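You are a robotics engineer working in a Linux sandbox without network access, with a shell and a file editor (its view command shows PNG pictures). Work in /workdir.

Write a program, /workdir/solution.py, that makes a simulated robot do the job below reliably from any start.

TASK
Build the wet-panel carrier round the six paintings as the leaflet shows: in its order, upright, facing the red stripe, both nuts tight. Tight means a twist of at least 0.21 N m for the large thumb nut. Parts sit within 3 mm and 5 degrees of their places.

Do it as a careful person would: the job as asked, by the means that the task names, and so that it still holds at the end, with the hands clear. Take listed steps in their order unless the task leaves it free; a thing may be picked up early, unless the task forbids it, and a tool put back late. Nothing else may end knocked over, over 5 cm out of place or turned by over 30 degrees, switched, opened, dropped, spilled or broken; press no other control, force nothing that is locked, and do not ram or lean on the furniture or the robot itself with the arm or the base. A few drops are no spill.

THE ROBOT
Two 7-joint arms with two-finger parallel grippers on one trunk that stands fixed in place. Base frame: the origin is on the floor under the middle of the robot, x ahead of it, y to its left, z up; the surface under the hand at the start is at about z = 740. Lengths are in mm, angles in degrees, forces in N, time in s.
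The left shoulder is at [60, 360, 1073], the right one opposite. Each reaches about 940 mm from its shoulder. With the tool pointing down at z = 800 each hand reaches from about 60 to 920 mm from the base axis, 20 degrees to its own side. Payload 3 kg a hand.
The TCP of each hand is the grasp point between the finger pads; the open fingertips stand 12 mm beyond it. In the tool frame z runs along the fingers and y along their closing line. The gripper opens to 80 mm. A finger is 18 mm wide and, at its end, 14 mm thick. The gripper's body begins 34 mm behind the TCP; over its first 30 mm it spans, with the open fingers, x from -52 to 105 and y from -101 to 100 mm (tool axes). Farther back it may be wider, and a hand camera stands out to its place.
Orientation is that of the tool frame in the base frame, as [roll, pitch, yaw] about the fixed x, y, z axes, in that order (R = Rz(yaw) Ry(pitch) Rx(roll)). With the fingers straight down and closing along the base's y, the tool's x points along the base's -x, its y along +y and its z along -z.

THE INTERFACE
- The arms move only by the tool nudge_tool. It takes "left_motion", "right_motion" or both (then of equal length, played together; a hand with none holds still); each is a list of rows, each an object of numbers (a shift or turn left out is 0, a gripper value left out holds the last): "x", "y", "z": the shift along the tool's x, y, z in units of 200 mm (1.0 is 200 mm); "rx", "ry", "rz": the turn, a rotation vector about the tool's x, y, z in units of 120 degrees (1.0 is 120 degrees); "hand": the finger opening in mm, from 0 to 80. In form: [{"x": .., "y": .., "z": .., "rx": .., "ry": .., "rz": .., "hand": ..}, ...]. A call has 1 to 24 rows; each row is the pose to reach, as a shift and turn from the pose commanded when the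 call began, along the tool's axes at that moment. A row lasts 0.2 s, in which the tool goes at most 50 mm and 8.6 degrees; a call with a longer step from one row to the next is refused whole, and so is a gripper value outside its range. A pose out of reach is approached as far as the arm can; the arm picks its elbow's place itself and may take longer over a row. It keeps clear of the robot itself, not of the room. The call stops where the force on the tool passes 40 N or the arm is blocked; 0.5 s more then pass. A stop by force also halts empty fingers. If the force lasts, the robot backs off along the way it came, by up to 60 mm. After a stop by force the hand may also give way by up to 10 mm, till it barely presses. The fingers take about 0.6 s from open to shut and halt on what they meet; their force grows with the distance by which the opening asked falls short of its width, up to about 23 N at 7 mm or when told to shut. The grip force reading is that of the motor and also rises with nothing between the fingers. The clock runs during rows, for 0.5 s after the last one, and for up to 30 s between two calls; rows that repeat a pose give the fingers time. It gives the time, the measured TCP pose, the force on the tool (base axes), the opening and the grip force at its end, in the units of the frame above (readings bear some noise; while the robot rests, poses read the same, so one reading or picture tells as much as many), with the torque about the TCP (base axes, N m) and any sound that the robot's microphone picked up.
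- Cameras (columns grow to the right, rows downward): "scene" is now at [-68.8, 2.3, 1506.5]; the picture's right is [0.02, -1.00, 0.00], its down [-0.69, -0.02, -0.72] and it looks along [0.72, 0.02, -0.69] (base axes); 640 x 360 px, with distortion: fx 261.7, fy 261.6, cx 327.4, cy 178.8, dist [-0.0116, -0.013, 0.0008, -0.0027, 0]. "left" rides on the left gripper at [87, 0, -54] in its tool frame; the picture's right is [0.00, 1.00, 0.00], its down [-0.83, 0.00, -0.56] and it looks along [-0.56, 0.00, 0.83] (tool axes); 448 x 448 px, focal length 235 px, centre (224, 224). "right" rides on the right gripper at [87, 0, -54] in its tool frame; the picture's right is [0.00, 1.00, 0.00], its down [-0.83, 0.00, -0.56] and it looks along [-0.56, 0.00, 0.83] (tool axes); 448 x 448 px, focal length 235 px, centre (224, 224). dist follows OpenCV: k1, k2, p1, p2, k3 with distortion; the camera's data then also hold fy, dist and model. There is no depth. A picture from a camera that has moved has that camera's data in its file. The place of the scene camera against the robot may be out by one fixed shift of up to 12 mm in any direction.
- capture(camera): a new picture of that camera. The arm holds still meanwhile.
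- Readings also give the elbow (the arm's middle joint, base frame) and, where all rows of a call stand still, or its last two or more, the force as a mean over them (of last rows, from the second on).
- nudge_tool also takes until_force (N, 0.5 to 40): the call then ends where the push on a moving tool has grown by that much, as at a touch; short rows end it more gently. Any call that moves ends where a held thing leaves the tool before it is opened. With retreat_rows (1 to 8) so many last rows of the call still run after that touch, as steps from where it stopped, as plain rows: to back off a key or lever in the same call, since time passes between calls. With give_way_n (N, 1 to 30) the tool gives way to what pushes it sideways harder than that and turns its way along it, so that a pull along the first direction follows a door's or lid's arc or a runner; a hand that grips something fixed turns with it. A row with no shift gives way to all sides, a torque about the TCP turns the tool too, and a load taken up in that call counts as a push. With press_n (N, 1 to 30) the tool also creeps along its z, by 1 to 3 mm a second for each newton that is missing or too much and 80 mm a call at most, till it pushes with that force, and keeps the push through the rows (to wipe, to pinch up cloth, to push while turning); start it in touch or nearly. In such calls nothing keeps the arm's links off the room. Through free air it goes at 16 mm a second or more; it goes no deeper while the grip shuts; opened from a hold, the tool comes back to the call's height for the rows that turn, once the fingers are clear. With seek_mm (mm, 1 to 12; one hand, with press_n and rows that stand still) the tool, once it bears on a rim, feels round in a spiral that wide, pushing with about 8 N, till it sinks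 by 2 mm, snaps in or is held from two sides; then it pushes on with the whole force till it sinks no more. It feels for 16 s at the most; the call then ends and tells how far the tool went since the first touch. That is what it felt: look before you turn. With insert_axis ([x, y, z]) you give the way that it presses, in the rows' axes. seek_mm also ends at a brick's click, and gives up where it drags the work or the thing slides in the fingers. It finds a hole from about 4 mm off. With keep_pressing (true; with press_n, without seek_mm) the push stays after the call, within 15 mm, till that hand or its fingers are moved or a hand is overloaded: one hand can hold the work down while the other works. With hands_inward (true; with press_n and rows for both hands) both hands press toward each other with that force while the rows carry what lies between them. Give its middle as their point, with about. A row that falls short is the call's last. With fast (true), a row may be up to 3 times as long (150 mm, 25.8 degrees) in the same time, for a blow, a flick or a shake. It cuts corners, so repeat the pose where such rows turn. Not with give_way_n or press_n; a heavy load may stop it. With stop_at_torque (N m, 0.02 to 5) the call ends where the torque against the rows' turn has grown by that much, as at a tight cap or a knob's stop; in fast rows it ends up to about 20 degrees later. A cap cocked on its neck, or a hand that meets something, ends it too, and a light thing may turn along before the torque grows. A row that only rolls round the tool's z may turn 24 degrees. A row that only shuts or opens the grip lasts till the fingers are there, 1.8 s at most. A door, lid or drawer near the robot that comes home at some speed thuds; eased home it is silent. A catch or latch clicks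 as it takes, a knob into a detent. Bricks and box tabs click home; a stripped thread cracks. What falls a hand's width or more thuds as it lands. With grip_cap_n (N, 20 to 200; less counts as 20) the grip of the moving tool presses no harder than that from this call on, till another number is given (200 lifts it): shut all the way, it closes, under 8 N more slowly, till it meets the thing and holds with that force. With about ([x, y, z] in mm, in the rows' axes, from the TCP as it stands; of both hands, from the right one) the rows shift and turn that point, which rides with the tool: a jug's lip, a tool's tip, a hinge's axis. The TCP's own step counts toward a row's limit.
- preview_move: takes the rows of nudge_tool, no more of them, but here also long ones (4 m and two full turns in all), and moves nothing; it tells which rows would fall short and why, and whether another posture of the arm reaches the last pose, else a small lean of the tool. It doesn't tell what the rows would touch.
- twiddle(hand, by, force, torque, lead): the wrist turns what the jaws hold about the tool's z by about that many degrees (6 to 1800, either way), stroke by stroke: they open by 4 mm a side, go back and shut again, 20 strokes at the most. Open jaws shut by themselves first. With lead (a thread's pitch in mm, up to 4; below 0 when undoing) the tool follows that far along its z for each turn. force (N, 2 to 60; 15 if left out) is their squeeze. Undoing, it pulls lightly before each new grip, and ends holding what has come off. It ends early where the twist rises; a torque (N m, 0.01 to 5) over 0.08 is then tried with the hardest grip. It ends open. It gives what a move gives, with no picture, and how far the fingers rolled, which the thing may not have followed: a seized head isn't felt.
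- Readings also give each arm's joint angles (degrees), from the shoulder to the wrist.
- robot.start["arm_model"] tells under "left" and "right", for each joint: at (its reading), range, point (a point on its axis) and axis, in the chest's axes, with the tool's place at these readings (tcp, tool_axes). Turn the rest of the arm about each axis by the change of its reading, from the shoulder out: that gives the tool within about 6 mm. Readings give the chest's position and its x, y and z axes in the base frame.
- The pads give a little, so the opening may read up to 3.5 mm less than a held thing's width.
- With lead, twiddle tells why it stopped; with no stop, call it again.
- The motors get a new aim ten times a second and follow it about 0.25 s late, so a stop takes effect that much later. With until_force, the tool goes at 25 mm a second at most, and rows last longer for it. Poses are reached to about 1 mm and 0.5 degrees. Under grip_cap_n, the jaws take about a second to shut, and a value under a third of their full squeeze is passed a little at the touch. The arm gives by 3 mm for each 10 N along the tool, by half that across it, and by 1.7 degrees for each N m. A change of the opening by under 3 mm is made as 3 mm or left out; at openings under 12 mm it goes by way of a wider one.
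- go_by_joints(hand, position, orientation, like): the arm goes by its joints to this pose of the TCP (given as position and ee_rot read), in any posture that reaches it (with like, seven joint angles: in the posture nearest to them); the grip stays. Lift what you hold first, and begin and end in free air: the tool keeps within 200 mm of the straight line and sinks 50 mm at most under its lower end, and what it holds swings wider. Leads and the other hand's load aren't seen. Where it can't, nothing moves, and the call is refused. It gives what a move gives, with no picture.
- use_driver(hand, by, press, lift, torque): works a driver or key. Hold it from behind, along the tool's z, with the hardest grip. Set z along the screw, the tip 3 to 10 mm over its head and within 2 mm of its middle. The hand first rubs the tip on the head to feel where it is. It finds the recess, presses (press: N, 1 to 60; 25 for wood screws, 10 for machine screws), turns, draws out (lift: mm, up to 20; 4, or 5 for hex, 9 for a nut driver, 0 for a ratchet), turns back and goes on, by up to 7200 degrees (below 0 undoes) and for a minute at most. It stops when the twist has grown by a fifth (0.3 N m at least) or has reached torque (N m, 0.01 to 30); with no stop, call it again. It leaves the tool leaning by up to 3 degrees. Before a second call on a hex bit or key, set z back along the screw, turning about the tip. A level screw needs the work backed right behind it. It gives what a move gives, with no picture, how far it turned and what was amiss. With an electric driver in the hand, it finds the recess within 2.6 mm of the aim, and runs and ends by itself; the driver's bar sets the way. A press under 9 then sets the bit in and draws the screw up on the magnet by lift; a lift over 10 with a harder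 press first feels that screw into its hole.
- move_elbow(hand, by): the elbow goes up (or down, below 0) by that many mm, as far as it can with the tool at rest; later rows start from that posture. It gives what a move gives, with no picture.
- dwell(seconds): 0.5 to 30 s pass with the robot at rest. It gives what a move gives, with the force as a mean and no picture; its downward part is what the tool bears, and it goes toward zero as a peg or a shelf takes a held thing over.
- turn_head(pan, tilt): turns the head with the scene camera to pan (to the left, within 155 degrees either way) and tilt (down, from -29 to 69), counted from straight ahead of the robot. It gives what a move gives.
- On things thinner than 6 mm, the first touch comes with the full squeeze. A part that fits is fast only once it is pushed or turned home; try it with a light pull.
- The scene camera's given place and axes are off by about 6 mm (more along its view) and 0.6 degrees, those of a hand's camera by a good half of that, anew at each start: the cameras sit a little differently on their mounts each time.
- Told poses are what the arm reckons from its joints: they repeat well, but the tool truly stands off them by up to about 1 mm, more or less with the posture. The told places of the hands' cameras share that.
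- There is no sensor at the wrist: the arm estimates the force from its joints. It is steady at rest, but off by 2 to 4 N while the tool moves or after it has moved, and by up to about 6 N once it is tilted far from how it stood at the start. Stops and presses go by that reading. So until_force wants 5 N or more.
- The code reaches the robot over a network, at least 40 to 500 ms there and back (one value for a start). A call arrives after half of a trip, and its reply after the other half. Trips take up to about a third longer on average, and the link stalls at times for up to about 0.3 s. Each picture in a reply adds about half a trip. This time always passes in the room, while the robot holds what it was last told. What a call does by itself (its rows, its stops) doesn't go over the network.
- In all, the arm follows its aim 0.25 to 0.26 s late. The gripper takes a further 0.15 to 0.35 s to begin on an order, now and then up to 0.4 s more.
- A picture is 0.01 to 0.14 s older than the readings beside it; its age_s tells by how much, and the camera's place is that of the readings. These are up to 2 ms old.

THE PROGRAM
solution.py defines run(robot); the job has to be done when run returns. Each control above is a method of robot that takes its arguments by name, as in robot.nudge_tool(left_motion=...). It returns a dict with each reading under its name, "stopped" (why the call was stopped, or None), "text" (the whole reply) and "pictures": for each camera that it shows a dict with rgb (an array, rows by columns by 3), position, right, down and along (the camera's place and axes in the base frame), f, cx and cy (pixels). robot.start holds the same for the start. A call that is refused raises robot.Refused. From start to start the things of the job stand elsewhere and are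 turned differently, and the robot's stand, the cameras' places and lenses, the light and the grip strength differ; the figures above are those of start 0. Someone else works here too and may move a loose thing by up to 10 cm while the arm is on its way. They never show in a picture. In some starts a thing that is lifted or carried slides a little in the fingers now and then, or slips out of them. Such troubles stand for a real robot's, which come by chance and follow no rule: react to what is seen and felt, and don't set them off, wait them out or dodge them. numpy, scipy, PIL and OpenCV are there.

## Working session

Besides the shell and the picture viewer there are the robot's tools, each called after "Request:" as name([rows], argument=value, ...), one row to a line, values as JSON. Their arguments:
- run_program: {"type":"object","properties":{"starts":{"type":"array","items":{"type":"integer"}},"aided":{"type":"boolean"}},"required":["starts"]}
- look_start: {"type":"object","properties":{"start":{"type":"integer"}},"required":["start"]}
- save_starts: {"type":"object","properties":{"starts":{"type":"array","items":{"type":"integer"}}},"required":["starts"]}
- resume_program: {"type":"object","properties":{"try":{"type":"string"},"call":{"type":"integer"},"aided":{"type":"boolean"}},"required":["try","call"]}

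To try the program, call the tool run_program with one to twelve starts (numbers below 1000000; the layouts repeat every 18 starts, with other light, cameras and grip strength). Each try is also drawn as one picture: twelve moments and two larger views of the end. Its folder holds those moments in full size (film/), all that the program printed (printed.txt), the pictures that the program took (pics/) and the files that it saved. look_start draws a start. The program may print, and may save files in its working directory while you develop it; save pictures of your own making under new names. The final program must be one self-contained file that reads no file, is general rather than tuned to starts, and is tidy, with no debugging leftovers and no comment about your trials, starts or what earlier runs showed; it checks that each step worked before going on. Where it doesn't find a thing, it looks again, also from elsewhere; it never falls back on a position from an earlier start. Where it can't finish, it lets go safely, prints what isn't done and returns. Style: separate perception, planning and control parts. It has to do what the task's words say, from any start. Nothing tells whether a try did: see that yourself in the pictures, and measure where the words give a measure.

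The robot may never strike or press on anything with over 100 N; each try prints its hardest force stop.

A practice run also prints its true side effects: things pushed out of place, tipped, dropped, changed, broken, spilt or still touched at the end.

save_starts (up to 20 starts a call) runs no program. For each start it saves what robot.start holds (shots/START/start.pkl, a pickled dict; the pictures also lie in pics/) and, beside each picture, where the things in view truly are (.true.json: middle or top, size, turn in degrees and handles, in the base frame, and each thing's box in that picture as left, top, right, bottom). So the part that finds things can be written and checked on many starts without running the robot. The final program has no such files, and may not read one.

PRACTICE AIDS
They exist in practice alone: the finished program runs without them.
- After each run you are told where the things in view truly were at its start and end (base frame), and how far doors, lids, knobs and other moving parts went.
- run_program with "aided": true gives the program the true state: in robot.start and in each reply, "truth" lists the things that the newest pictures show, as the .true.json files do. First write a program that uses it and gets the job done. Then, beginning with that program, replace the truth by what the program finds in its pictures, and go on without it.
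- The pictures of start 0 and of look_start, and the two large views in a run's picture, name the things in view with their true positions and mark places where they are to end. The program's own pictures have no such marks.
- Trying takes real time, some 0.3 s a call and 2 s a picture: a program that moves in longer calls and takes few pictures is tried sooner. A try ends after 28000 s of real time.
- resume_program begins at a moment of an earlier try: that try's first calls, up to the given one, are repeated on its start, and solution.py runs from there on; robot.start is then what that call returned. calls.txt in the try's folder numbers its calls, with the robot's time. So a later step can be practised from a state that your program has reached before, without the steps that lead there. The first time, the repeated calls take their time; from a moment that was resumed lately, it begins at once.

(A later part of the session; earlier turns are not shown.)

```bash
cd /workdir && cat src/b_vision.py src/c_finding.py
```

```text
# =====================================================================================
# Perception: fitting poses to edges
# =====================================================================================

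class Camera(Posed):
    """What has been learnt about how a camera sits on its mount, as a pose in its told frame."""

    def __init__(self, name):
        self.name, self.pose = name, np.eye(4)


class View(Posed):
    """One picture, with the state of both hands at its time."""

    def __init__(self, camera, picture, tools, gaps):
        self.camera, self.tools, self.gaps = camera, dict(tools), dict(gaps)
        self.focal = np.array([picture["f"], picture.get("fy", picture["f"])], float)
        self.centre = np.array([picture["cx"], picture["cy"]], float) - 0.5
        rgb = np.asarray(picture["rgb"])
        if "dist" in picture:
            matrix = np.array([[self.focal[0], 0, self.centre[0]], [0, self.focal[1], self.centre[1]], [0, 0, 1]])
            rgb = cv2.undistort(rgb, matrix, np.asarray(picture["dist"], float))
        self.rgb = rgb.astype(np.float32)
        self.size = np.array(rgb.shape[1::-1])
        self.told = camera_pose(picture)
        self.pose = np.eye(4)
        self.free = np.ones(rgb.shape[:2], bool)
        if camera.name in HANDS:
            self.tools[camera.name] = self.told @ inverse(CAMERA_MOUNT)
            self._mask_fingers()

    @property
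    def eye(self):
        """The camera's pose: as told, with the mount's correction and this picture's own."""
        return self.told @ self.camera.pose @ self.pose

    def project(self, points, eye=None):
        local = apply(inverse(self.eye if eye is None else eye), points)
        depth = np.maximum(local[..., 2], 1.0)
        return local[..., :2] / depth[..., None] * self.focal + self.centre, depth

    def shows(self, pixels, margin=3):
        inside = ((pixels >= margin) & (pixels < self.size - 1 - margin)).all(-1)
        index = np.where(inside[..., None], np.round(pixels), 0).astype(int)
        return inside & self.free[index[..., 1], index[..., 0]]

    def sample(self, pixels, image=None):
        flat = np.asarray(pixels, np.float32).reshape(len(pixels), -1, 2)
        values = cv2.remap(self.rgb if image is None else image, flat[..., 0], flat[..., 1], cv2.INTER_LINEAR,
                           borderMode=cv2.BORDER_REPLICATE)
        return values.reshape(pixels.shape[:-1] + values.shape[2:])

    def _mask_fingers(self):
        mask = np.zeros(self.free.shape, np.uint8)
        for box in finger_boxes(self.gaps[self.camera.name]):
            pixels, _ = self.project(box_corners(box), CAMERA_MOUNT @ self.camera.pose)
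            cv2.fillConvexPoly(mask, cv2.convexHull(np.round(pixels).astype(np.int32)), 1)
        mask[-40:] = 1
        self.free = cv2.dilate(mask, np.ones((7, 7), np.uint8)) == 0


def camera_pose(picture):
    pose = np.eye(4)
    pose[:3, :3] = Rotation.from_matrix(np.column_stack([picture[k] for k in ("right", "down", "along")])).as_matrix()
    pose[:3, 3] = picture["position"]
    return pose


def box_corners(box):
    return np.array(list(itertools.product(*box.T)))


def hidden(points, view, parts):
    """Which of the points lie behind a part or behind the other hand."""
    solids = [(part.world(view.tools), part.shape.boxes) for part in parts]
    solids += [(view.tools[hand], np.concatenate([finger_boxes(view.gaps[hand]), PALM_BOXES]))
               for hand in HANDS if hand != view.camera.name]
    blocked = np.zeros(len(points), bool)
    for pose, boxes in solids:
        back = inverse(pose)
        start = apply(back, points)
        ray = apply(back, view.eye[:3, 3]) - start
        ray[np.abs(ray) < 1e-6] = 1e-6
        hull = np.array([[boxes[:, 0].min(0), boxes[:, 1].max(0)]])
        near = np.flatnonzero(crosses(start, ray, hull) & ~blocked)
        blocked[near] = crosses(start[near], ray[near], boxes + [[0.15], [-0.15]])
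    return blocked


def crosses(start, ray, boxes):
    ends = (boxes[None] - start[:, None, None]) / ray[:, None, None]
    enter, leave = ends.min(2).max(2), ends.max(2).min(2)
    return ((enter < leave) & (leave > 0) & (enter < 1)).any(1)


class Edges:
    """The pieces of edge that a view should show, and the contrast found across each of them."""

    STEP = 0.5

    def __init__(self, view, parts, scene, reach):
        self.view, self.parts = view, parts
        eye = view.eye[:3, 3]
        columns = []
        for index, part in enumerate(parts):
            pose, pieces = part.world(view.tools), part.shape.pieces
            middle, along = apply(pose, pieces[:, :3]), pieces[:, 3:6] @ pose[:3, :3].T
            middle += pieces[:, 10:] * unit(np.cross(along, eye - middle) + 1e-9)
            columns.append(np.c_[middle, along * pieces[:, 6:7], pieces[:, 7:10] @ pose[:3, :3].T,
                                 apply(inverse(pose), middle), np.full(len(pieces), index)])
        table = np.vstack(columns)
        pixel, depth = view.project(table[:, :3])
        span = view.project(table[:, :3] + table[:, 3:6] / 2)[0] - view.project(table[:, :3] - table[:, 3:6] / 2)[0]
        length = np.linalg.norm(span, axis=1)
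        keep = np.flatnonzero((depth > 25) & (length > 1.5) & view.shows(pixel - span * 0.4) & view.shows(pixel + span * 0.4))
        for shift in (-0.3, 0.3):
            keep = keep[~hidden(table[keep, :3] + shift * table[keep, 3:6], view, scene)]
        table, self.pixel, span, length = table[keep], pixel[keep], span[keep], length[keep]
        self.local, self.owner = table[:, 9:12], table[:, 12].astype(int)
        self.normal = span[:, ::-1] * [1, -1] / length[:, None]
        self.offsets = np.arange(-reach, reach + 0.1, self.STEP)
        self.weight = np.minimum(length / 8, 1.0)
        self.contrast = np.zeros((len(keep), len(self.offsets)))
        if len(keep):
            self.weight *= np.where(self._crowded(), 0.15, 1.0)
            darker = ((view.project(table[:, :3] + table[:, 6:9])[0] - self.pixel) * self.normal).sum(1)
            self.contrast = self._contrast(span, np.sign(np.round(darker, 2)))

    def _crowded(self):
        """Pieces that run so close beside another that the two blur into one."""
        first, second = cKDTree(self.pixel).query_pairs(9.0, output_type="ndarray").T
        across = np.abs(((self.pixel[first] - self.pixel[second]) * self.normal[first]).sum(1))
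        close = (np.abs((self.normal[first] * self.normal[second]).sum(1)) > 0.95) & (across < 2.6) & (across > 0.15)
        crowded = np.zeros(len(self.pixel), bool)
        crowded[first[close]] = crowded[second[close]] = True
        return crowded

    def _contrast(self, span, darker):
        offsets = np.arange(self.offsets[0] - 2.5, self.offsets[-1] + 2.6, self.STEP)
        grid = (self.pixel[:, None, None] + offsets[None, :, None, None] * self.normal[:, None, None]
                + np.linspace(-0.38, 0.38, 7)[None, None, :, None] * span[:, None, None])
        profile = self.view.sample(grid).mean(2)
        slope = gaussian_filter1d(profile, 0.6 / self.STEP, axis=1, order=1)[:, 5:-5] / self.STEP
        light, warm, green = np.moveaxis(slope @ OPPONENT, -1, 0)
        contrast = np.sqrt(light ** 2 + warm ** 2 + green ** 2)
        contrast *= np.where(light * darker[:, None] > 0, 0.2, 1.0)
        return contrast * np.sqrt(150 / (profile.mean((1, 2))[:, None] + 25))

    def misfit(self):
        """Where the pieces are now expected, as offsets from where they were looked for, and in the room."""
        points = np.zeros_like(self.local)
        for index, part in enumerate(self.parts):
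            mine = self.owner == index
            points[mine] = apply(part.world(self.view.tools), self.local[mine])
        return ((self.view.project(points)[0] - self.pixel) * self.normal).sum(1), points

    def jacobian(self, points, item):
        """Change of those offsets with a twist of a part, a camera's mount or a view."""
        view, eye = self.view, self.view.eye
        local = apply(inverse(eye), points)
        scaled = self.normal * view.focal / local[:, 2:]
        gradient = np.c_[scaled, -(scaled * local[:, :2]).sum(1) / local[:, 2]] @ eye[:3, :3].T
        if isinstance(item, Part):
            pose = view.tools[item.parent] if item.held else item.world(view.tools)
            gradient *= np.array([part.rides_on(item) for part in self.parts])[self.owner][:, None]
        else:
            pose = eye
            gradient *= -float(item is view or item is view.camera)
        return np.c_[gradient @ pose[:3, :3], np.radians(np.cross(points - pose[:3, 3], gradient)) @ pose[:3, :3]]

    def nearest(self, expected, tolerance):
        """Offset and sureness of the edge in the picture that best answers each piece."""
        contrast = self.contrast
        peak = (contrast[:, 1:-1] >= contrast[:, :-2]) & (contrast[:, 1:-1] > contrast[:, 2:])
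        closeness = np.exp(-0.5 * ((self.offsets[1:-1] - expected[:, None]) / tolerance) ** 2)
        best = np.argmax(peak * np.sqrt(contrast[:, 1:-1]) * sureness(contrast[:, 1:-1]) * closeness, axis=1) + 1
        rows = np.arange(len(best))
        before, at, after = (contrast[rows, best + k] for k in (-1, 0, 1))
        fine = np.clip(0.5 * (after - before) / np.maximum(2 * at - before - after, 1e-6), -0.5, 0.5)
        return self.offsets[best] + fine * self.STEP, sureness(at) * peak[rows, best - 1]


OPPONENT = np.array([[0.33, 0.8, 0.6], [0.34, 0.0, -1.2], [0.33, -0.8, 0.6]], np.float32)


def sureness(contrast):
    return contrast ** 2 / (contrast ** 2 + 25.0)


def moving_parts(scene, items):
    return [part for part in scene if any(part.rides_on(item) for item in items)]


def search(views, scene, part, spans, steps):
    """Moves the part to the best pose on a grid of twists in its own frame."""
    axes = [np.arange(-round(span / step), round(span / step) + 1) * step if span else [0.0]
            for span, step in zip(spans, steps)]
    twists = np.array(list(itertools.product(*axes)), np.float32)
    total = np.zeros(len(twists))
    for view in views:
        probe = Edges(view, moving_parts(scene, [part]), scene, 1)
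        if not len(probe.pixel):
            continue
        rates = np.abs(probe.jacobian(probe.misfit()[1], part))
        edges = Edges(view, probe.parts, scene, int(np.clip(np.percentile(rates @ spans, 90) + 2, 4, 45)))
        rates = edges.jacobian(edges.misfit()[1], part).astype(np.float32) / edges.STEP
        blur = max(np.median(np.abs(rates) @ (np.array(steps) * (np.array(spans) > 0))) * 0.25, 0.7)
        answer = gaussian_filter1d(sureness(edges.contrast / 1.5), blur, axis=1)
        answer = (answer - answer.mean(1, keepdims=True)) * edges.weight[:, None]
        answer[:, [0, -1]] = 0
        last = answer.shape[1] - 1
        for piece, rate in zip(answer, rates):
            total += piece[np.clip(twists @ rate + (last / 2 + 0.5), 0, last).astype(int)]
    part.shift(twists[np.argmax(total - 1e-6 * np.abs(twists).sum(1))].astype(float))


def refine(views, scene, freedoms, steady=(), tolerances=(2.0, 1.0, 0.7)):
    """Fits poses to the edges. freedoms gives, for each part, camera or view, how far its six values may be off.

    Parts in steady are taken as known and help to place the cameras.
    Returns the standard error left in each of those values.
    """
    items = list(freedoms)
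    parts = moving_parts(scene, [item for item in items if isinstance(item, Part)] + list(steady))
    starts = [item.pose for item in items]
    spread = np.concatenate([freedoms[item] for item in items]).astype(float)
    loose = spread > 0
    prior = 1 / spread[loose] ** 2
    for tolerance in tolerances:
        all_edges = [Edges(view, parts, scene, int(2.5 * tolerance + 2)) for view in views]
        for _ in range(3):
            matrix = np.diag(prior)
            vector = -prior * np.concatenate([item.shift_since(start) for start, item in zip(starts, items)])[loose]
            for edges in all_edges:
                if not len(edges.pixel):
                    continue
                expected, points = edges.misfit()
                found, sure = edges.nearest(expected, tolerance * 1.5)
                error = found - expected
                weight = edges.weight * sure / (1 + (error / (0.7 * tolerance)) ** 2) ** 2 / 0.5 ** 2
                rates = np.hstack([edges.jacobian(points, item) for item in items])[:, loose]
                matrix += rates.T @ (rates * weight[:, None])
                vector += rates.T @ (weight * error)
            step = np.zeros(len(spread))
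            step[loose] = np.linalg.solve(matrix, vector)
            for item, twist in zip(items, step.reshape(-1, 6)):
                item.shift(twist)
    errors = np.zeros(len(spread))
    errors[loose] = np.sqrt(np.diag(np.linalg.inv(matrix)))
    return dict(zip(items, errors.reshape(-1, 6)))


def support(views, scene, part):
    """The share of a part's edges that the views bear out, and how many pieces of edge they should show."""
    agreed = expected = 0.0
    for view in views:
        edges = Edges(view, [part], scene, 3)
        if len(edges.pixel):
            found, sure = edges.nearest(np.zeros(len(edges.pixel)), 1.0)
            agreed += (edges.weight * np.minimum(1.4 * sure, 1) * np.exp(-0.5 * (found / 0.8) ** 2)).sum()
            expected += edges.weight.sum()
    return agreed / max(expected, 1.0), expected


# =====================================================================================
# Perception: finding the things on the table
# =====================================================================================

class Overhead:
    """What several views agree on at a given height, as maps seen from above.

    A cell holds a level edge's strength times the cosine and sine of twice its direction,
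    so that clutter cancels out, and how far it stands out by the warm colour of wood.
    """

    CELL = 3.0

    def __init__(self, views, area, known, farthest=750.0):
        self.views, self.low, self.farthest = views, np.array(area[0], float), farthest
        self.count = np.ceil((np.array(area[1]) - self.low) / self.CELL).astype(int)
        self.masks = [uncovered(view, known).astype(np.float32) for view in views]
        self.levels = {}

    def level(self, height):
        if height not in self.levels:
            xs, ys = np.meshgrid(*[low + (np.arange(2 * count) - 0.5) * self.CELL / 2
                                   for low, count in zip(self.low, self.count)], indexing="ij")
            points = np.stack([xs, ys, np.full(xs.shape, TABLE + height)], -1)
            total, weights = 0.0, 0.6
            for view, mask in zip(self.views, self.masks):
                pixels, depth = view.project(points)
                distance = np.linalg.norm(points - view.eye[:3, 3], axis=-1)
                weight = view.sample(pixels, mask) * view.shows(pixels) * np.clip((self.farthest - distance) / 250, 0, 1)
                total = total + weight[..., None] * self._features(view.sample(pixels), depth / view.focal[0])
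                weights = weights + weight
            agreed = cv2.resize((total / weights[..., None]).astype(np.float32), tuple(self.count[::-1]),
                                interpolation=cv2.INTER_AREA)
            edges, warm = agreed[..., :2], np.maximum(agreed[..., 2] - 0.3, 0)
            self.levels[height] = np.dstack([cv2.GaussianBlur(edges, (0, 0), 0.6) - 0.7 * cv2.GaussianBlur(edges, (0, 0), 3.5),
                                             cv2.GaussianBlur(warm, (0, 0), 1.0) - cv2.GaussianBlur(warm, (0, 0), 9.0)])
        return self.levels[height]

    def _features(self, image, pixel_size):
        smooth = cv2.GaussianBlur(image @ OPPONENT, (0, 0), 0.7)
        along_x, along_y = (cv2.Sobel(smooth, cv2.CV_32F, *order, scale=0.125) for order in ((0, 1), (1, 0)))
        xx, yy, xy = ((a * b).sum(-1) for a, b in ((along_x, along_x), (along_y, along_y), (along_x, along_y)))
        light = np.abs(smooth[..., 0]) + 25
        contrast = np.sqrt((xx + yy) * 150 / light) * pixel_size / (self.CELL / 2)
        strength = sureness(contrast / 1.6) / (xx + yy + 1e-6)
        return np.dstack([(yy - xx) * strength, -2 * xy * strength, np.clip(smooth[..., 1] / light * 6 - 0.5, 0, 1)])

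    def likely_poses(self, group, count, yaws):
        """The poses on the table at which a group of parts fits best, the best first."""
        marks = landmarks(group)
        pad = int(np.linalg.norm(marks[:, :2], axis=1).max() / self.CELL) + 2
        maps = {height: np.pad(self.level(height), ((pad, pad), (pad, pad), (0, 0))) for height in set(marks[:, 2])}
        peaks = []
        for yaw in yaws:
            cells = np.round(apply(frame(yaw=yaw), marks[:, :3])[:, :2] / self.CELL).astype(int) + pad
            score, answers = np.zeros(self.count, np.float32), {}
            for (i, j), (height, direction) in zip(cells, marks[:, 2:]):
                if (height, direction) not in answers:
                    twice = np.radians(2 * (direction + yaw))
                    answers[height, direction] = maps[height] @ np.float32(Z if direction < 0 else [np.cos(twice), np.sin(twice), 0])
                score += answers[height, direction][i:i + self.count[0], j:j + self.count[1]]
            tops = np.argwhere(score >= cv2.dilate(score, np.ones((7, 7), np.uint8)))
            tops = tops[np.argsort(-score[tuple(tops.T)])[:count]]
            peaks += [(score[i, j], *(self.low + np.array([i, j]) * self.CELL), yaw) for i, j in tops]
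        chosen = []
        for _, *peak in sorted(peaks, reverse=True):
            if all(np.hypot(peak[0] - x, peak[1] - y) > 14 or abs(wrap(peak[2] - yaw)) > 15 for x, y, yaw in chosen):
                chosen.append(peak)
            if len(chosen) == count:
                break
        return [frame(x, y, TABLE, yaw) for x, y, yaw in chosen]


def uncovered(view, parts):
    """The pixels of a view that show neither the fingers nor one of the parts."""
    mask = np.zeros(view.free.shape, np.uint8)
    for part in parts:
        for box in part.shape.boxes if part.kind == "leaflet" else part.shape.hull:
            pixels, depth = view.project(apply(part.world(view.tools), box_corners(box)))
            if depth.min() > 20:
                cv2.fillConvexPoly(mask, cv2.convexHull(np.round(pixels).astype(np.int32)), 1)
    return view.free & (cv2.dilate(mask, np.ones((3, 3), np.uint8)) == 0)


WOOD = {"wall": list(itertools.product([0], np.linspace(-70, 70, 13), (20, 64, WALL_HEIGHT))),
        "stand": list(itertools.product((-15, 15), np.linspace(-58, 58, 9), [STAND_HEIGHT])),
        "bar": list(itertools.product(np.linspace(-108, 108, 9), (-16, 16), [BAR_HEIGHT]))}


def landmarks(group):
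    """What shows of a group from above, in its first part's frame: x, y, z and an edge's direction, or -1 for wood."""
    poses = [inverse(group[0].world()) @ part.world() for part in group]
    solids = np.concatenate([np.sort(apply(pose, part.shape.boxes), axis=1) for pose, part in zip(poses, group)])
    marks = []
    for pose, part in zip(poses, group):
        marks += [(*apply(pose, point), -1) for point in WOOD.get(part.kind, ())]
        pieces = part.shape.pieces
        for piece in pieces[(np.abs(pieces[:, 5]) < 0.1) & ((pieces[:, 6] > 6.2) | (part.kind != "wall"))]:
            along = pose[:3, :3] @ piece[3:6]
            across = np.cross(along, Z)
            middle = apply(pose, piece[:3]) + piece[10] * across
            probes = middle + [[-1.5], [1.5]] * across + (0.5 + abs(piece[10])) * Z
            if not ((probes[:, None] < solids[:, 1]).all(2) & (probes[:, None, :2] > solids[:, 0, :2]).all(2)).any():
                marks.append((*middle, np.round(np.degrees(np.arctan2(along[1], along[0]))) % 180))
    return np.round(marks, 1)


def new_group(kind):
    """A thing as it stands at the start: the part that is on the table, followed by those that it holds."""
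    base = Part(kind, frame(z=TABLE))
    if kind == "stand":
        return [base, Part("wall", frame(z=STAND_HEIGHT), base)]
    if kind == "rack":
        return [base] + [Part("painting" if slot else "guard", frame(0, y, SLOT_FLOOR), base) for slot, y in enumerate(SLOT_Y)]
    return [base]


MOUNT_SLACK = {"left": (3, 3, 4.5, 0.35, 0.35, 0.35), "right": (3, 3, 4.5, 0.35, 0.35, 0.35), "scene": (6, 7, 7, 0.5, 0.5, 0.5)}
VIEW_SLACK = (0.5, 0.5, 0.5, 0.06, 0.06, 0.06)
TURNS = {"nut": [0], "rack": range(0, 360, 4), "leaflet": range(-130, -49, 2)}


def sliding(part, shift=3.0, turn=2.0):
    """How far the six values of a part that stands on the table may be off."""
    return shift, shift, 0, 0, 0, turn * (part.kind != "nut")


def group_support(views, scene, group):
    """How well the views bear out a group of parts; its weakest member counts half."""
    shares = []
    for part in group:
        share, amount = support(views, scene, part)
        shares.append((share * amount + 0.3 * 5) / (amount + 5))
    return (np.mean(shares) + min(shares)) / 2


def calibrate(views, scene, tolerances):
    """Fits the cameras' mounts together with the things that stand on the table."""
    freedoms = {part: sliding(part, 4, 3) for part in scene if part.parent is None}
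    freedoms.update({view.camera: MOUNT_SLACK[view.camera.name] for view in views})
    refine(views, scene, freedoms, tolerances=tolerances)


def find_floor(views, area):
    """Finds the floor with cameras that aren't calibrated yet, and calibrates them on it."""
    floor, cameras, answers = Part("floor", frame(z=TABLE)), {view.camera for view in views}, []
    for floor.pose in Overhead(views, area, []).likely_poses([floor], 3, range(0, 180, 4)):
        for camera in cameras:
            camera.pose = np.eye(4)
        calibrate(views, [floor], (7, 5, 4, 3, 2, 1))
        answers.append((group_support(views, [floor], [floor]), floor.pose, {camera: camera.pose for camera in cameras}))
    DEBUG.append(("floor", [a[:2] for a in answers]))  #dbg
    share, floor.pose, mounts = max(answers, key=lambda answer: answer[0])
    for camera in cameras:
        camera.pose = mounts[camera]
    return floor, share


def locate(group, views, known, overhead, tries=4):
    """Puts a group of parts where the views bear it out best, clear of the known ones. Returns that support."""
    base, scene, answers = group[0], known + group, [(0.0, group[0].pose)]
    taken = Solids.of_parts([part for part in known if part.holder is None])
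    flips = (0, 180) if base.kind == "stand" else (0,)
    for pose in overhead.likely_poses(group, 60, TURNS.get(base.kind, range(0, 180, 4))):
        for flip in flips:
            base.pose = pose @ frame(yaw=flip)
            if Solids.of_parts(group).gap_to(taken) > -5:
                search(views, scene, base, sliding(base, 6, 4), (1.2, 1.2, 1, 1, 1, 1))
                refine(views, scene, {base: sliding(base)}, tolerances=(1.5, 1.0))
                answers.append((group_support(views, scene, group), base.pose))
        if len(answers) > tries * len(flips) and max(share for share, _ in answers) > 0.62:
            break
    DEBUG.append((base.kind, answers[1:]))  #dbg
    share, base.pose = max(answers, key=lambda answer: answer[0])
    return share


def colours_at(views, scene, part, points):
    """The colours of points of a part in each view that shows them, and nan in the others."""
    colours = []
    for view in views:
        spots = apply(part.world(view.tools), points)
        pixels, depth = view.project(spots)
        shown = view.shows(pixels) & ~hidden(spots, view, scene) & (depth > 30) & (depth < 750)
        colours.append(np.where(shown[:, None], view.sample(pixels[None])[0], np.nan))
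    return np.array(colours)


def known_mean(values, default=0.0):
    values = values[np.isfinite(values)]
    return values.mean() if len(values) > 5 else default


def stripe_lead(views, scene, floor):
    """How much redder the floor is along the edge where its stripe should be than along the opposite one."""
    redness = []
    for y in (-78, 78):
        red, green, _ = colours_at(views, scene, floor, [(x, y, FLOOR_TOP + 0.5) for x in range(-50, 51, 5)]).T
        redness.append(known_mean((red - green) / (red + green + 10)))
    return redness[0] - redness[1]


def groove_lead(views, scene, wall):
    """How much more the face that should be grooved is striped at the grooves' pitch than the other face."""
    depths = []
    for x in (8.3, -8.3):
        line = [(x, y, z) for z in (40, 60, 80, 100) for y in np.arange(-72, 72, 2.25)]
        light = np.log(colours_at(views, scene, wall, line).sum(2) + 30).reshape(len(views), 4, 8, 8)
        wave = (light * np.exp(2j * np.pi * np.arange(8) / 8)).mean(3).reshape(len(views), -1)
        depths.append(max(abs(known_mean(row)) for row in wave))
    return depths[0] - depths[1]


def facing(views, part, sign):
    """The views that look at one side of a panel from well off its plane."""
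    return [view for view in views if sign * unit(apply(inverse(part.world(view.tools)), view.eye[:3, 3]))[1] > 0.2]


def faces_backward(views, scene, painting):
    """Whether the side that should be painted is plain, while the other one shows a picture."""
    spreads = []
    for sign in (-1, 1):
        grid = [(x, 2.3 * sign, z) for x in range(-66, 67, 4) for z in range(56, 95, 4)]
        shown = [colours[colours.max(1) < 250] for colours in colours_at(facing(views, painting, sign), scene, painting, grid)]
        spreads.append([(colours / (colours.sum(1, keepdims=True) + 20)).std(0).sum() for colours in shown if len(colours) > 200])
    painting.spreads = spreads  #dbg
    return all(spreads) and max(spreads[0]) < 0.028 and min(spreads[1]) > 2.5 * max(spreads[0])


HUES = {"purple": (280, 25), "blue": (216, 20), "green": (112, 28), "yellow": (48, 10), "orange": (25, 8), "red": (1, 10)}


def name_paintings(views, scene, paintings):
    """Names the paintings after their colours, as seen near their tops, where others shine on them least."""
    shares = []
    for painting in paintings:
        colours = [colours_at(views, scene, painting, [(x, 0, PAINTING_HEIGHT + 0.3) for x in range(-70, 71, 2)])]
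        for sign in (-1, 1):
            grid = [(x, 2.3 * sign, z) for x in range(-68, 69, 4) for z in range(60, 97, 6)]
            colours.append(colours_at(facing(views, painting, sign), scene, painting, grid))
        colours = np.nan_to_num(np.concatenate([some.reshape(-1, 3) for some in colours]))
        hue, saturation, value = cv2.cvtColor(np.float32(colours[None] / 255), cv2.COLOR_RGB2HSV)[0].T
        weight = np.clip(saturation - 0.12, 0, 0.4) * np.minimum(value * 3, 1)
        shares.append([np.exp(-0.5 * (wrap(hue - middle) / width) ** 2) @ weight / (weight.sum() + 1)
                       for middle, width in HUES.values()])
    rows, columns = linear_sum_assignment(-np.log(np.array(shares) + 0.02))
    for row, column in zip(rows, columns):
        paintings[row].name = list(HUES)[column] + " painting"
    DEBUG.append(("colours", np.array(shares)))  #dbg
    return np.array(shares)[rows, columns].min()


DEBUG = []  #dbg
```

```bash
cd /workdir && cat src/d_geometry.py src/e_planning.py src/f_control.py
```

```text
# =====================================================================================
# Planning: reach and clearance
# =====================================================================================

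SIDE = {"left": 1.0, "right": -1.0}
DOWN = np.diag([-1.0, 1.0, -1.0, 1.0])


def tool_pose(x, y, z, yaw=0.0, lean=0.0):
    """A tool that points down. At yaw 0 its camera looks along x; a lean lowers the camera's side."""
    return frame(x, y, z, yaw, -lean) @ DOWN


PARK = {hand: tool_pose(330, 620 * SIDE[hand], 1100) for hand in HANDS}


def shoulder(hand):
    return np.array([60.0, 360.0 * SIDE[hand], 1073.0])


def swing_and_yaw(hand, pose):
    """The tool's lean as a rotation vector, and its yaw counted the way round that the wrist allows."""
    axis = np.cross(-Z, pose[:3, 2])
    swing = unit(axis + 1e-12) * np.degrees(np.arctan2(np.linalg.norm(axis), -pose[2, 2]))
    yaw = yaw_of(from_twist(np.r_[0, 0, 0, -swing]) @ pose @ DOWN)
    away = pose[:3, 3] - shoulder(hand)
    middle = np.degrees(np.arctan2(away[1], away[0])) - 45 * SIDE[hand]
    return swing, middle + wrap(yaw - middle)


def forearm(hand, pose):
    """The wrist's middle and the way from it to the flange, with the elbow up."""
    along = pose[:3, 2]
    flange = pose[:3, 3] - 207 * along
    heading = unit((flange - shoulder(hand)) * [1, 1, 0]) - 0.45 * Z
    outward = unit(heading - (heading @ along) * along)
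    return flange - 88 * outward, outward, unit(heading)


def reach_left(hand, pose):
    """How much is to spare at the nearest of the arm's limits, in mm; a degree of a joint counts as 3."""
    wrist, outward, heading = forearm(hand, pose)
    along = pose[:3, 2]
    stretch = np.linalg.norm(wrist - shoulder(hand))
    roll = np.degrees(np.arctan2(-pose[:3, 1] @ outward, -pose[:3, 0] @ outward))
    bend = np.degrees(np.arccos(heading @ along))
    return min(719 - stretch, stretch - 230, 3 * (160 - abs(wrap(roll + 45 * SIDE[hand]))), 3 * (bend - 12))


def blend(hand, start, end, share):
    """A pose on the straight way between two poses of a tool."""
    (swing0, yaw0), (swing1, yaw1) = swing_and_yaw(hand, start), swing_and_yaw(hand, end)
    if np.linalg.norm(to_twist(inverse(start) @ end)[3:]) < 25:
        yaw1 = yaw0 + wrap(yaw1 - yaw0)
    place = start[:3, 3] + share * (end[:3, 3] - start[:3, 3])
    return from_twist(np.r_[place, swing0 + share * (swing1 - swing0)]) @ frame(yaw=yaw0 + share * (yaw1 - yaw0)) @ DOWN


def way(hand, poses, step, turn):
    """Poses along the given ones, at most a step and a turn apart; the first is left out."""
    result = []
    for start, end in zip(poses, poses[1:]):
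        sample = np.abs(to_twist(inverse(start) @ blend(hand, start, end, 0.01))) * 100
        count = int(np.ceil(max(np.linalg.norm(sample[:3]) / step, np.linalg.norm(sample[3:]) / turn, 1e-3)))
        result += [blend(hand, start, end, (k + 1) / count) for k in range(count)]
    return result


class Linkage:
    """The joints of one arm."""

    def __init__(self, model, chest):
        self.at, self.limits = np.array(model["at"]), np.array(model["range"])
        self.points, self.axes = apply(chest, model["point"]), unit(np.array(model["axis"]) @ chest[:3, :3].T)
        tool = np.eye(4)
        tool[:3, :3], tool[:3, 3] = Rotation.from_matrix(np.transpose(model["tool_axes"])).as_matrix(), model["tcp"]
        self.tool = chest @ tool

    def forward(self, angles):
        """The tool's pose at these joint angles, and its shift and turn for a degree of each joint."""
        turns = Rotation.from_rotvec(self.axes * (angles - self.at)[:, None], degrees=True).as_matrix()
        chain, points, axes = np.eye(4), [], []
        for turn, point, axis in zip(turns, self.points, self.axes):
            points.append(apply(chain, point))
            axes.append(chain[:3, :3] @ axis)
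            chain = chain @ np.r_[np.c_[turn, point - turn @ point], [[0, 0, 0, 1]]]
        pose = chain @ self.tool
        return pose, np.c_[np.radians(np.cross(axes, pose[:3, 3] - np.array(points))), axes].T

    def easy_posture(self, hand, pose):
        """The joint angles for a pose with the elbow straight above the line from shoulder to wrist."""
        angles, moved = np.array([0.0, 10, 0, 115, 0, 55, 0]), [0, 1, 3, 4, 5, 6]
        for goal in way(hand, [self.forward(angles)[0], pose], 150.0, 25.0) + [pose] * 4:
            now, rates = self.forward(angles)
            miss = np.r_[goal[:3, 3] - now[:3, 3], to_twist(goal @ inverse(now))[3:]]
            rates = rates[:, moved]
            angles[moved] += np.linalg.solve(rates.T @ rates + 0.01 * np.eye(6), rates.T @ miss)
        return np.clip(angles, *self.limits.T)


class Solids:
    """Boxes placed in the room."""

    def __init__(self, placed):
        placed = list(placed) or [(frame(z=-1000), np.zeros((1, 2, 3)))]
        self.middle = np.concatenate([apply(pose, boxes.mean(1)) for pose, boxes in placed])
        self.half = np.concatenate([(boxes[:, 1] - boxes[:, 0]) / 2 for _, boxes in placed])
        self.axes = np.concatenate([np.tile(pose[:3, :3].T, (len(boxes), 1, 1)) for pose, boxes in placed])

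    @classmethod
    def of_parts(cls, parts, tools=None):
        return cls((part.world(tools), part.shape.hull) for part in parts)

    def lowest(self):
        return (self.middle[:, 2] - (np.abs(self.axes[:, :, 2]) * self.half).sum(1)).min()

    def gap_to(self, other, enough=60.0):
        """The gap to other solids, never taken too large and no larger than enough; below 0 they overlap."""
        offset = other.middle[None] - self.middle[:, None]
        radii = np.linalg.norm(self.half, axis=1)[:, None] + np.linalg.norm(other.half, axis=1)
        i, j = np.nonzero(np.linalg.norm(offset, axis=2) < radii + enough)
        if not len(i):
            return enough
        mine, theirs = self.axes[i], other.axes[j]
        crossed = np.cross(mine[:, :, None], theirs[:, None]).reshape(-1, 9, 3)
        size = np.linalg.norm(crossed, axis=2, keepdims=True)
        tests = np.concatenate([mine, theirs, crossed / np.maximum(size, 1e-3)], axis=1)
        spans = [(np.abs(tests @ axes.transpose(0, 2, 1)) * half[:, None]).sum(2)
                 for axes, half in ((mine, self.half[i]), (theirs, other.half[j]))]
        apart = np.abs((tests * offset[i, j][:, None]).sum(2)) - spans[0] - spans[1]
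        apart[:, 6:][size[..., 0] < 1e-3] = -1e3
        return min(apart.max(1).min(), enough)


def arm_boxes(hand, pose):
    """The wrist and the forearm, roughly."""
    wrist = forearm(hand, pose)[0]
    line = wrist - shoulder(hand)
    length = np.clip(np.linalg.norm(line), 200, 718)
    ahead = (length ** 2 + 327 ** 2 - 393 ** 2) / (2 * length)
    rise = np.arctan2(line[2], np.hypot(*line[:2])) - np.arctan2(np.sqrt(327 ** 2 - ahead ** 2), length - ahead)
    link = frame(*wrist, np.degrees(np.arctan2(line[1], line[0])), -np.degrees(rise))
    return [(pose, np.array([[(-50, -50, -290), (50, 50, -215)]], float)),
            (link, np.array([[(-393, -70, -55), (55, 70, 55)]], float))]


def other(hand):
    return HANDS[1 - HANDS.index(hand)]


class Room:
    """What one hand, and what it holds, has to keep clear of."""

    def __init__(self, hand, parts, tools, gaps, neighbours=None):
        """neighbours are the poses of the other hand to reckon with; its present one if left out."""
        self.hand, self.gap = hand, gaps[hand]
        self.load = [part for part in parts if part.holder == hand]
        self.things = Solids.of_parts([part for part in parts if part.holder is None])
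        second, placed = other(hand), []
        for pose in [tools[second]] if neighbours is None else neighbours:
            placed += [(pose, finger_boxes(gaps[second])), (pose, PALM_BOXES)] + arm_boxes(second, pose)
            placed += [(part.world({second: pose}), part.shape.hull) for part in parts if part.holder == second]
        self.neighbour = Solids(placed)

    def spare(self, pose, gap=None, loaded=True):
        """The room left at a pose from the things, from the other arm less a margin, and from the well-known table."""
        placed = [(pose, finger_boxes(self.gap if gap is None else gap)), (pose, PALM_BOXES)]
        placed += [(part.world({self.hand: pose}), part.shape.hull) for part in self.load if loaded]
        solids = Solids(placed + arm_boxes(self.hand, pose))
        height = solids.lowest() - TABLE
        return min(solids.gap_to(self.things), solids.gap_to(self.neighbour) - 10, 10 * height, height + 10)

    def clear(self, poses, wanted):
        return all(self.spare(pose) >= wanted for pose in poses)

    def routes(self, start, goal, linkage, angles):
        """Ways to a goal over the top of things, the lowest first: a rise, a swing and a descent.

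        Each is given as the two poses aloft and the joint angles to swing to, or None for a straight swing.
        """
        near = min(self.spare(start) - 2, self.spare(goal) - 2, 15.0)
        for margin, by_joints in ((35.0, True), (25.0, False), (12.0, True), (5.0, False)):
            for height in np.arange(min(start[2, 3], goal[2, 3]), 1200, 40):
                first, last = self._aloft(start, height), self._aloft(goal, height)
                posture = linkage.easy_posture(self.hand, last) if by_joints else None
                if by_joints:
                    shares = np.linspace(0, 1, int(np.abs(posture - angles).max() / 4) + 3)
                    leaving = angles + linkage.easy_posture(self.hand, first) - linkage.easy_posture(self.hand, start)
                    swing = [linkage.forward(leaving + share * (posture - leaving))[0] for share in shares]
                else:
                    swing = way(self.hand, [first, last], 25.0, 10.0)
                ends = way(self.hand, [start, first], 15.0, 10.0) + way(self.hand, [goal, last], 15.0, 10.0)
                if self.clear(swing, margin) and self.clear(ends, min(near, margin)):
                    yield first, last, posture
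                    break

    def _aloft(self, pose, height):
        """The pose raised to a height and, if need be, drawn in toward the shoulder."""
        pose = raised(pose, max(height - pose[2, 3], 0))
        line = forearm(self.hand, pose)[0] - shoulder(self.hand)
        return frame(*(-unit(line * [1, 1, 0]) * 1.2 * max(np.linalg.norm(line) - 712, 0))) @ pose


def look_pose(target, distance, heading, elevation):
    """The tool pose from which its camera looks at a point, with that heading and from that angle above."""
    pose = tool_pose(0, 0, 0, heading, 55.8 - elevation)
    eye = pose @ CAMERA_MOUNT
    pose[:3, 3] = np.asarray(target) - distance * eye[:3, 2] - eye[:3, 3]
    return pose


def viewpoints(room, target, headings, distances=(250, 300, 350), elevations=(32, 42, 55)):
    """Tool poses from which the hand can look at a point, the best first; headings are the best ways to look."""
    choices = itertools.product(headings, (0, -18, 18, -36, 36), enumerate(distances), enumerate(elevations))
    for heading, off, (_, distance), (_, elevation) in sorted(choices, key=lambda c: abs(c[1]) / 20 + c[2][0] + c[3][0]):
        pose = look_pose(target, distance, heading + off, elevation)
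        if reach_left(room.hand, pose) > 15 and pose[0, 3] > 280 and room.spare(pose, 80) > 20:
            yield pose


# =====================================================================================
# Planning: grips, places and the site to build on
# =====================================================================================

Grip = namedtuple("Grip", "cost end pose")
Choice = namedtuple("Choice", "cost hand part grip seat")
Chore = namedtuple("Chore", "part goal")

# For each kind: the opening to come with, the width between the pads, the opening to let go with, the
# lift that frees it, and the heights above its seat at which it goes in and at which it may be let go.
Handling = namedtuple("Handling", "opening width release lift entry drop")
HANDLING = {
    "wall": Handling(44, 16, 30, 18, 14, 0),
    "guard": Handling(22, 4, 12, 22, 114, 25),
    "painting": Handling(24, 4, 12, 22, 114, 19),
    "bar": Handling(70, 48, 62, 12, 54, 0),
    "handle": Handling(34, 12.4, 26, 12, 42, 0),
    "nut": Handling(44, 27, 38, 12, 25, 7),
    "floor": Handling(36, 6, 30, 0, 0, 0),
}
SMALL = ("nut", "handle", "bar")

# The leaflet's steps: the name of the part, and its places on the floor, each with the poses that fill it.
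LEAFLET = [("wall", [[frame(side * WALL_X, 0, FLOOR_TOP, 90 + 90 * side)] for side in (-1, 1)]),
           ("guard", [[frame(0, y, FLOOR_TOP, turn) for turn in (0, 180)] for y in GROOVE_Y[[0, -1]]])]
LEAFLET += [(colour + " painting", [[frame(0, y, FLOOR_TOP)]])
            for colour, y in zip(("purple", "blue", "green", "yellow", "orange", "red"), GROOVE_Y[1:])]
LEAFLET += [("bar", [[frame(0, 0, BAR_SEAT, turn) for turn in (0, 180)]]),
            ("handle", [[frame(0, 0, HANDLE_SEAT, turn) for turn in (0, 180)]]),
            ("nut", [[frame(side * ROD_X, 0, NUT_SEAT, turn) for turn in range(0, 360, 45)] for side in (-1, 1)])]


def grip_list(ends, *ways):
    """Grips from each end of a part. A way is a cost, a shift along the part, a height and a lean."""
    return sorted((Grip(cost, end, frame(yaw=end) @ tool_pose(shift, 0, height, 0, lean))
                   for end in ends for cost, shift, height, lean in ways), key=lambda grip: grip.cost)


GRIPS = {
    "wall": grip_list((90, -90), (0, -27, 107, 0), (1, -45, 107, 0), (2, 27, 107, 0), (3, -45, 107, 15)),
    "guard": grip_list((0, 180), (0, 72, 28, -50), (0.3, 75, 33, -42), (0.6, 75, 37, -35), (1, 77, 34, -55), (1.5, 78, 39, -28)),
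    "painting": grip_list((0, 180), (0, 0, 96, 0), (0.5, -20, 96, 0), (1.5, -40, 96, 0)),
    "bar": grip_list((0, 180), (0, -30, 13.5, 0), (0.5, -52, 13.5, 0), (0.5, -5, 13.5, 0), (1.5, 25, 13.5, 0),
                     (2, 52, 13.5, 0), (2, -48, 15.5, 15), (3, 45, 16.5, -30)),
    "handle": grip_list((0, 180), (0, -22, 44.5, 0), (0.5, 0, 44.5, 0), (1.5, 22, 44.5, 0), (2, -22, 44.5, 15)),
    "nut": grip_list(range(0, 360, 15), (0, 0, 17, 0), (2, -1, 17, 14), (2, 1, 17, -14), (4, 2, 17, -28)),
    "floor": grip_list(range(0, 360, 30), (0, 0, 143, 0), (1, 0, 143, -18), (2, 0, 143, -35), (2, 0, 150, 0)),
}
STROKE = 44.0
TRAIL = 240.0


def upright_grip(grip):
    """The grip in the middle of a guard that follows the one at its corner."""
    return frame(yaw=grip.end) @ tool_pose(0, 0, 33, 0, -20)


def perch(seat):
    """Where a guard stands on the walls, beside its groove, while the fingers slide to its middle."""
    return frame(0, -9 * np.sign(seat[1, 3]), WALL_HEIGHT) @ seat


def empty_room(hand, parts):
    return Room(hand, parts, PARK, {name: 80.0 for name in HANDS})


def strain(room, poses, opening, enough=12.0):
    """The cost of coming near the limits of reach and room at these poses; infinite beyond them."""
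    reach = min(reach_left(room.hand, pose) for pose in poses)
    if reach < 4:
        return np.inf
    spare = min(room.spare(pose, opening, loaded=False) for pose in poses)
    return np.inf if spare < 2 else (max(24 - reach, 0) / 10) ** 2 + (max(enough - spare, 0) / 5) ** 2


def taking_poses(pose, grip, kind):
    tool = pose @ grip.pose
    return [tool, tool @ frame(z=-25), raised(tool, HANDLING[kind].lift + 15)]


def seating_strain(room, kind, grip, floor, seat):
    """The cost of bringing a part to its seat with a grip."""
    handling = HANDLING[kind]
    if floor is None:
        return strain(room, taking_poses(seat, grip, kind), handling.release)
    held = upright_grip(grip) if kind == "guard" else grip.pose
    poses = [raised(floor @ seat @ held, height) for height in (handling.drop, handling.entry)]
    if kind == "guard":
        poses.append(floor @ perch(seat) @ grip.pose)
    return strain(room, poses, handling.release, 4.0)


def choose(parts, part, seats, floor=None, hands=HANDS):
    """The best hand, grip and seat for a part. The seats count from the floor's pose, or else lie on the table."""
    best = Choice(np.inf, None, part, None, None)
    for hand in hands:
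        room = empty_room(hand, [thing for thing in parts if thing is not part])
        bias = np.linalg.norm(part.world()[:3, 3] - shoulder(hand)) / 2000
        for grip in GRIPS[part.kind]:
            if grip.cost + bias >= best.cost:
                break
            cost = grip.cost + bias + strain(room, taking_poses(part.world(), grip, part.kind), HANDLING[part.kind].opening)
            for seat in seats:
                total = cost + seating_strain(room, part.kind, grip, floor, seat) if cost < best.cost else np.inf
                if total < best.cost:
                    best = Choice(total, hand, part, grip, seat)
    return best


def of_kind(parts, *kinds):
    return [part for part in parts if part.kind in kinds]


def floor_of(parts):
    return of_kind(parts, "floor")[0]


def open_steps(parts):
    """The leaflet's steps that are still to do: the parts that are left for each, and its empty places."""
    floor = floor_of(parts)
    for name, places in LEAFLET:
        named = [part for part in parts if part.name == name]
        empty = [seats for seats in places
                 if not any(part.parent is floor and np.linalg.norm((part.pose - seats[0])[:2, 3]) < 8 for part in named)]
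        if empty:
            yield [part for part in named if part.parent is not floor], empty


def next_choice(parts, left, places):
    """The first move of the cheapest pairing of the parts that are left for a step with its places."""
    floor, pairings = floor_of(parts).pose, []
    for order in itertools.permutations(left):
        choices = sorted((choose(parts, part, seats, floor) for part, seats in zip(order, places)), key=lambda c: c.cost)
        pairings.append((sum(min(choice.cost, 1000) for choice in choices), choices[0]))
    return min(pairings, key=lambda pairing: pairing[0])[1]


def turning_choice(parts, side):
    """The cost, the hand and the yaw on the floor about which it can turn a nut to and fro."""
    floor, answers = floor_of(parts).pose, []
    for hand, yaw in itertools.product(HANDS, (0, 180)):
        poses = [floor @ tool_pose(side * ROD_X, 0, NUT_SEAT + 20, yaw + turn) for turn in (-STROKE, 0, STROKE)]
        answers.append((strain(empty_room(hand, of_kind(parts, "leaflet")), poses, 38)
                        - min(reach_left(hand, pose) for pose in poses) / 2000, hand, yaw))
    return min(answers)


def rehearse(parts):
    """Goes through the open steps on copies. Returns their cost, the hand's boxes at the grips, and the first failure."""
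    twins = copy.deepcopy(parts)
    total, boxes = sum(turning_choice(twins, side)[0] for side in (-1, 1)), []
    if total == np.inf:
        return total, boxes, floor_of(parts)
    for step in range(len(parts)):
        for left, places in itertools.islice(open_steps(twins), 1):
            choice = next_choice(twins, left, places)
            if choice.hand is None:
                return np.inf, boxes, parts[twins.index(choice.part)]
            total += choice.cost
            tool = choice.part.world() @ choice.grip.pose
            boxes += [(tool, PALM_BOXES), (tool, finger_boxes(HANDLING[choice.part.kind].opening))]
            choice.part.parent, choice.part.pose = floor_of(twins), choice.seat
    return total, boxes, None


# =====================================================================================
# Control
# =====================================================================================

class Trouble(Exception):
    """A step didn't go as planned."""


class Arms:
    """Moves the two hands and keeps their latest readings."""

    ROWS = 22

    def __init__(self, robot):
        self.robot = robot
        self.cameras = {name: Camera(name) for name in HANDS + ("scene",)}
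        chest = np.eye(4)
        chest[:3, :3], chest[:3, 3] = np.transpose(robot.start["chest axes"]), robot.start["chest position"]
        self.linkages = {hand: Linkage(robot.start["arm_model"][hand], chest) for hand in HANDS}
        self.aims = {}
        self._read(robot.start)

    def _read(self, reply):
        self.reply, self.stopped = reply, bool(reply.get("stopped"))
        self.tools = {hand: frame(*reply[hand + "_position"], *reply[hand + "_ee_rot"][::-1]) for hand in HANDS}
        self.gaps = {hand: reply[hand + "_finger_gap"] for hand in HANDS}
        self.angles = {hand: np.array(reply[hand + "_joint angles"], float) for hand in HANDS}
        self.forces = {hand: np.array(reply[hand + "_contact_force"], float) for hand in HANDS}
        for hand, tool in self.tools.items():
            miss = to_twist(inverse(self.aims.get(hand, tool)) @ tool)
            if hand not in self.aims or np.linalg.norm(miss[:3]) > 3 or np.linalg.norm(miss[3:]) > 1:
                self.aims[hand] = tool

    def _nudge(self, hand, poses, gap=None, **options):
        rows = []
        for pose in poses:
            values = to_twist(inverse(self.aims[hand]) @ pose) / [200, 200, 200, 120, 120, 120]
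            rows.append(dict(zip(("x", "y", "z", "rx", "ry", "rz"), map(float, values))))
            if gap is not None:
                rows[-1]["hand"] = float(gap)
        reply = self.robot.nudge_tool(**{hand + "_motion": rows}, **options)
        start, self.aims[hand] = self.aims[hand], poses[-1]
        self._read(reply)
        if self.stopped or "press_n" in options:
            self.aims[hand] = self.tools[hand]
        if self.stopped and "until_force" in options:
            line = poses[-1][:3, 3] - start[:3, 3]
            share = (self.tools[hand][:3, 3] - start[:3, 3]) @ line / max(line @ line, 1e-6)
            self.aims[hand] = blend(hand, start, poses[-1], np.clip(share, 0, 1))

    def follow(self, hand, poses, step=45.0, turn=7.5, gap=None, **options):
        """Takes the tool through the poses. False if a stop ended the move."""
        rows = way(hand, [self.aims[hand]] + list(poses), step, turn)
        for first in range(0, len(rows), self.ROWS):
            self._nudge(hand, rows[first:first + self.ROWS], gap, **options)
            if self.stopped:
                return False
        return True

    def move(self, hand, *poses, **options):
        """A move through free air, which has to arrive."""
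        if not self.follow(hand, poses, **options):
            raise Trouble(f"the {hand} hand was stopped on its way")
        if np.linalg.norm(self.tools[hand][:3, 3] - poses[-1][:3, 3]) > 6:
            raise Trouble(f"the {hand} hand fell short")

    def swing(self, hand, pose, posture):
        """A move by the joints. False if the robot refuses it."""
        angles = Rotation.from_matrix(pose[:3, :3]).as_euler("xyz", degrees=True)
        try:
            reply = self.robot.go_by_joints(hand=hand, position=pose[:3, 3].tolist(), orientation=angles.tolist(),
                                            like=posture.tolist())
        except self.robot.Refused:
            return False
        self.aims[hand] = pose
        self._read(reply)
        if self.stopped:
            raise Trouble(f"the {hand} hand was stopped on its way")
        return True

    def travel(self, room, goal, gap=None):
        """Takes a hand to a pose anywhere in its reach."""
        hand = room.hand
        if np.abs(to_twist(inverse(self.aims[hand]) @ goal) / [8, 8, 8, 1, 1, 1]).max() < 12:
            if room.clear(way(hand, [self.aims[hand], goal], 15.0, 10.0), min(room.spare(goal) - 2, 15)):
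                return self.move(hand, goal, gap=gap)
        for first, last, posture in room.routes(self.aims[hand], goal, self.linkages[hand], self.angles[hand]):
            if np.abs(first - self.aims[hand]).max() > 2:
                self.move(hand, first)
            if posture is None:
                self.move(hand, last)
            if posture is None or self.swing(hand, last, posture):
                return self.move(hand, goal, gap=gap)
        raise Trouble(f"the {hand} hand has no clear way")

    def feel(self, hand, pose, force=6.0, step=4.0):
        """Moves gently toward a pose. True if the tool met something first."""
        return not self.follow(hand, [pose], step=step, turn=2.0, until_force=force)

    def settle(self, hand, pose, point=(0, 0, 0), tolerance=0.25, tries=8):
        """Brings a point of the tool over its goal. The joints land in small steps, so the aim is varied till one fits."""
        aim = pose
        for attempt in range(tries):
            self.move(hand, raised(aim, 1.2 * (attempt % 2)), step=15.0, turn=3.0)
            miss = (apply(self.tools[hand], point) - apply(pose, point)) * [1, 1, 0]
            if np.linalg.norm(miss) < tolerance:
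                break
            aim = frame(*(-0.6 * miss)) @ aim
        self.aims[hand] = self.tools[hand]

    def press_down(self, hand, depth, force=8.0, step=1.5):
        """Lowers the tool by a depth, and follows where a chamfer leads it aside. Returns the depth left to go."""
        bottom = self.tools[hand][2, 3] - depth
        for _ in range(5):
            before = self.tools[hand][2, 3]
            if not self.feel(hand, raised(self.aims[hand], bottom - self.aims[hand][2, 3]), force, step):
                break
            if before - self.tools[hand][2, 3] < 0.7:
                break
            aside = (self.tools[hand][:3, 3] - self.aims[hand][:3, 3]) * [1, 1, 0]
            self.follow(hand, [frame(*aside) @ self.aims[hand]])
        return self.tools[hand][2, 3] - bottom

    def grip(self, hand, gap):
        self._nudge(hand, [self.aims[hand]], gap)
        return self.gaps[hand]

    def rest(self, seconds=0.5):
        self._read(self.robot.dwell(seconds=seconds))

    def picture(self, name):
        self.rest()
        picture = self.robot.capture(camera=name)["pictures"][name]
        return View(self.cameras[name], picture, self.tools, self.gaps)
```

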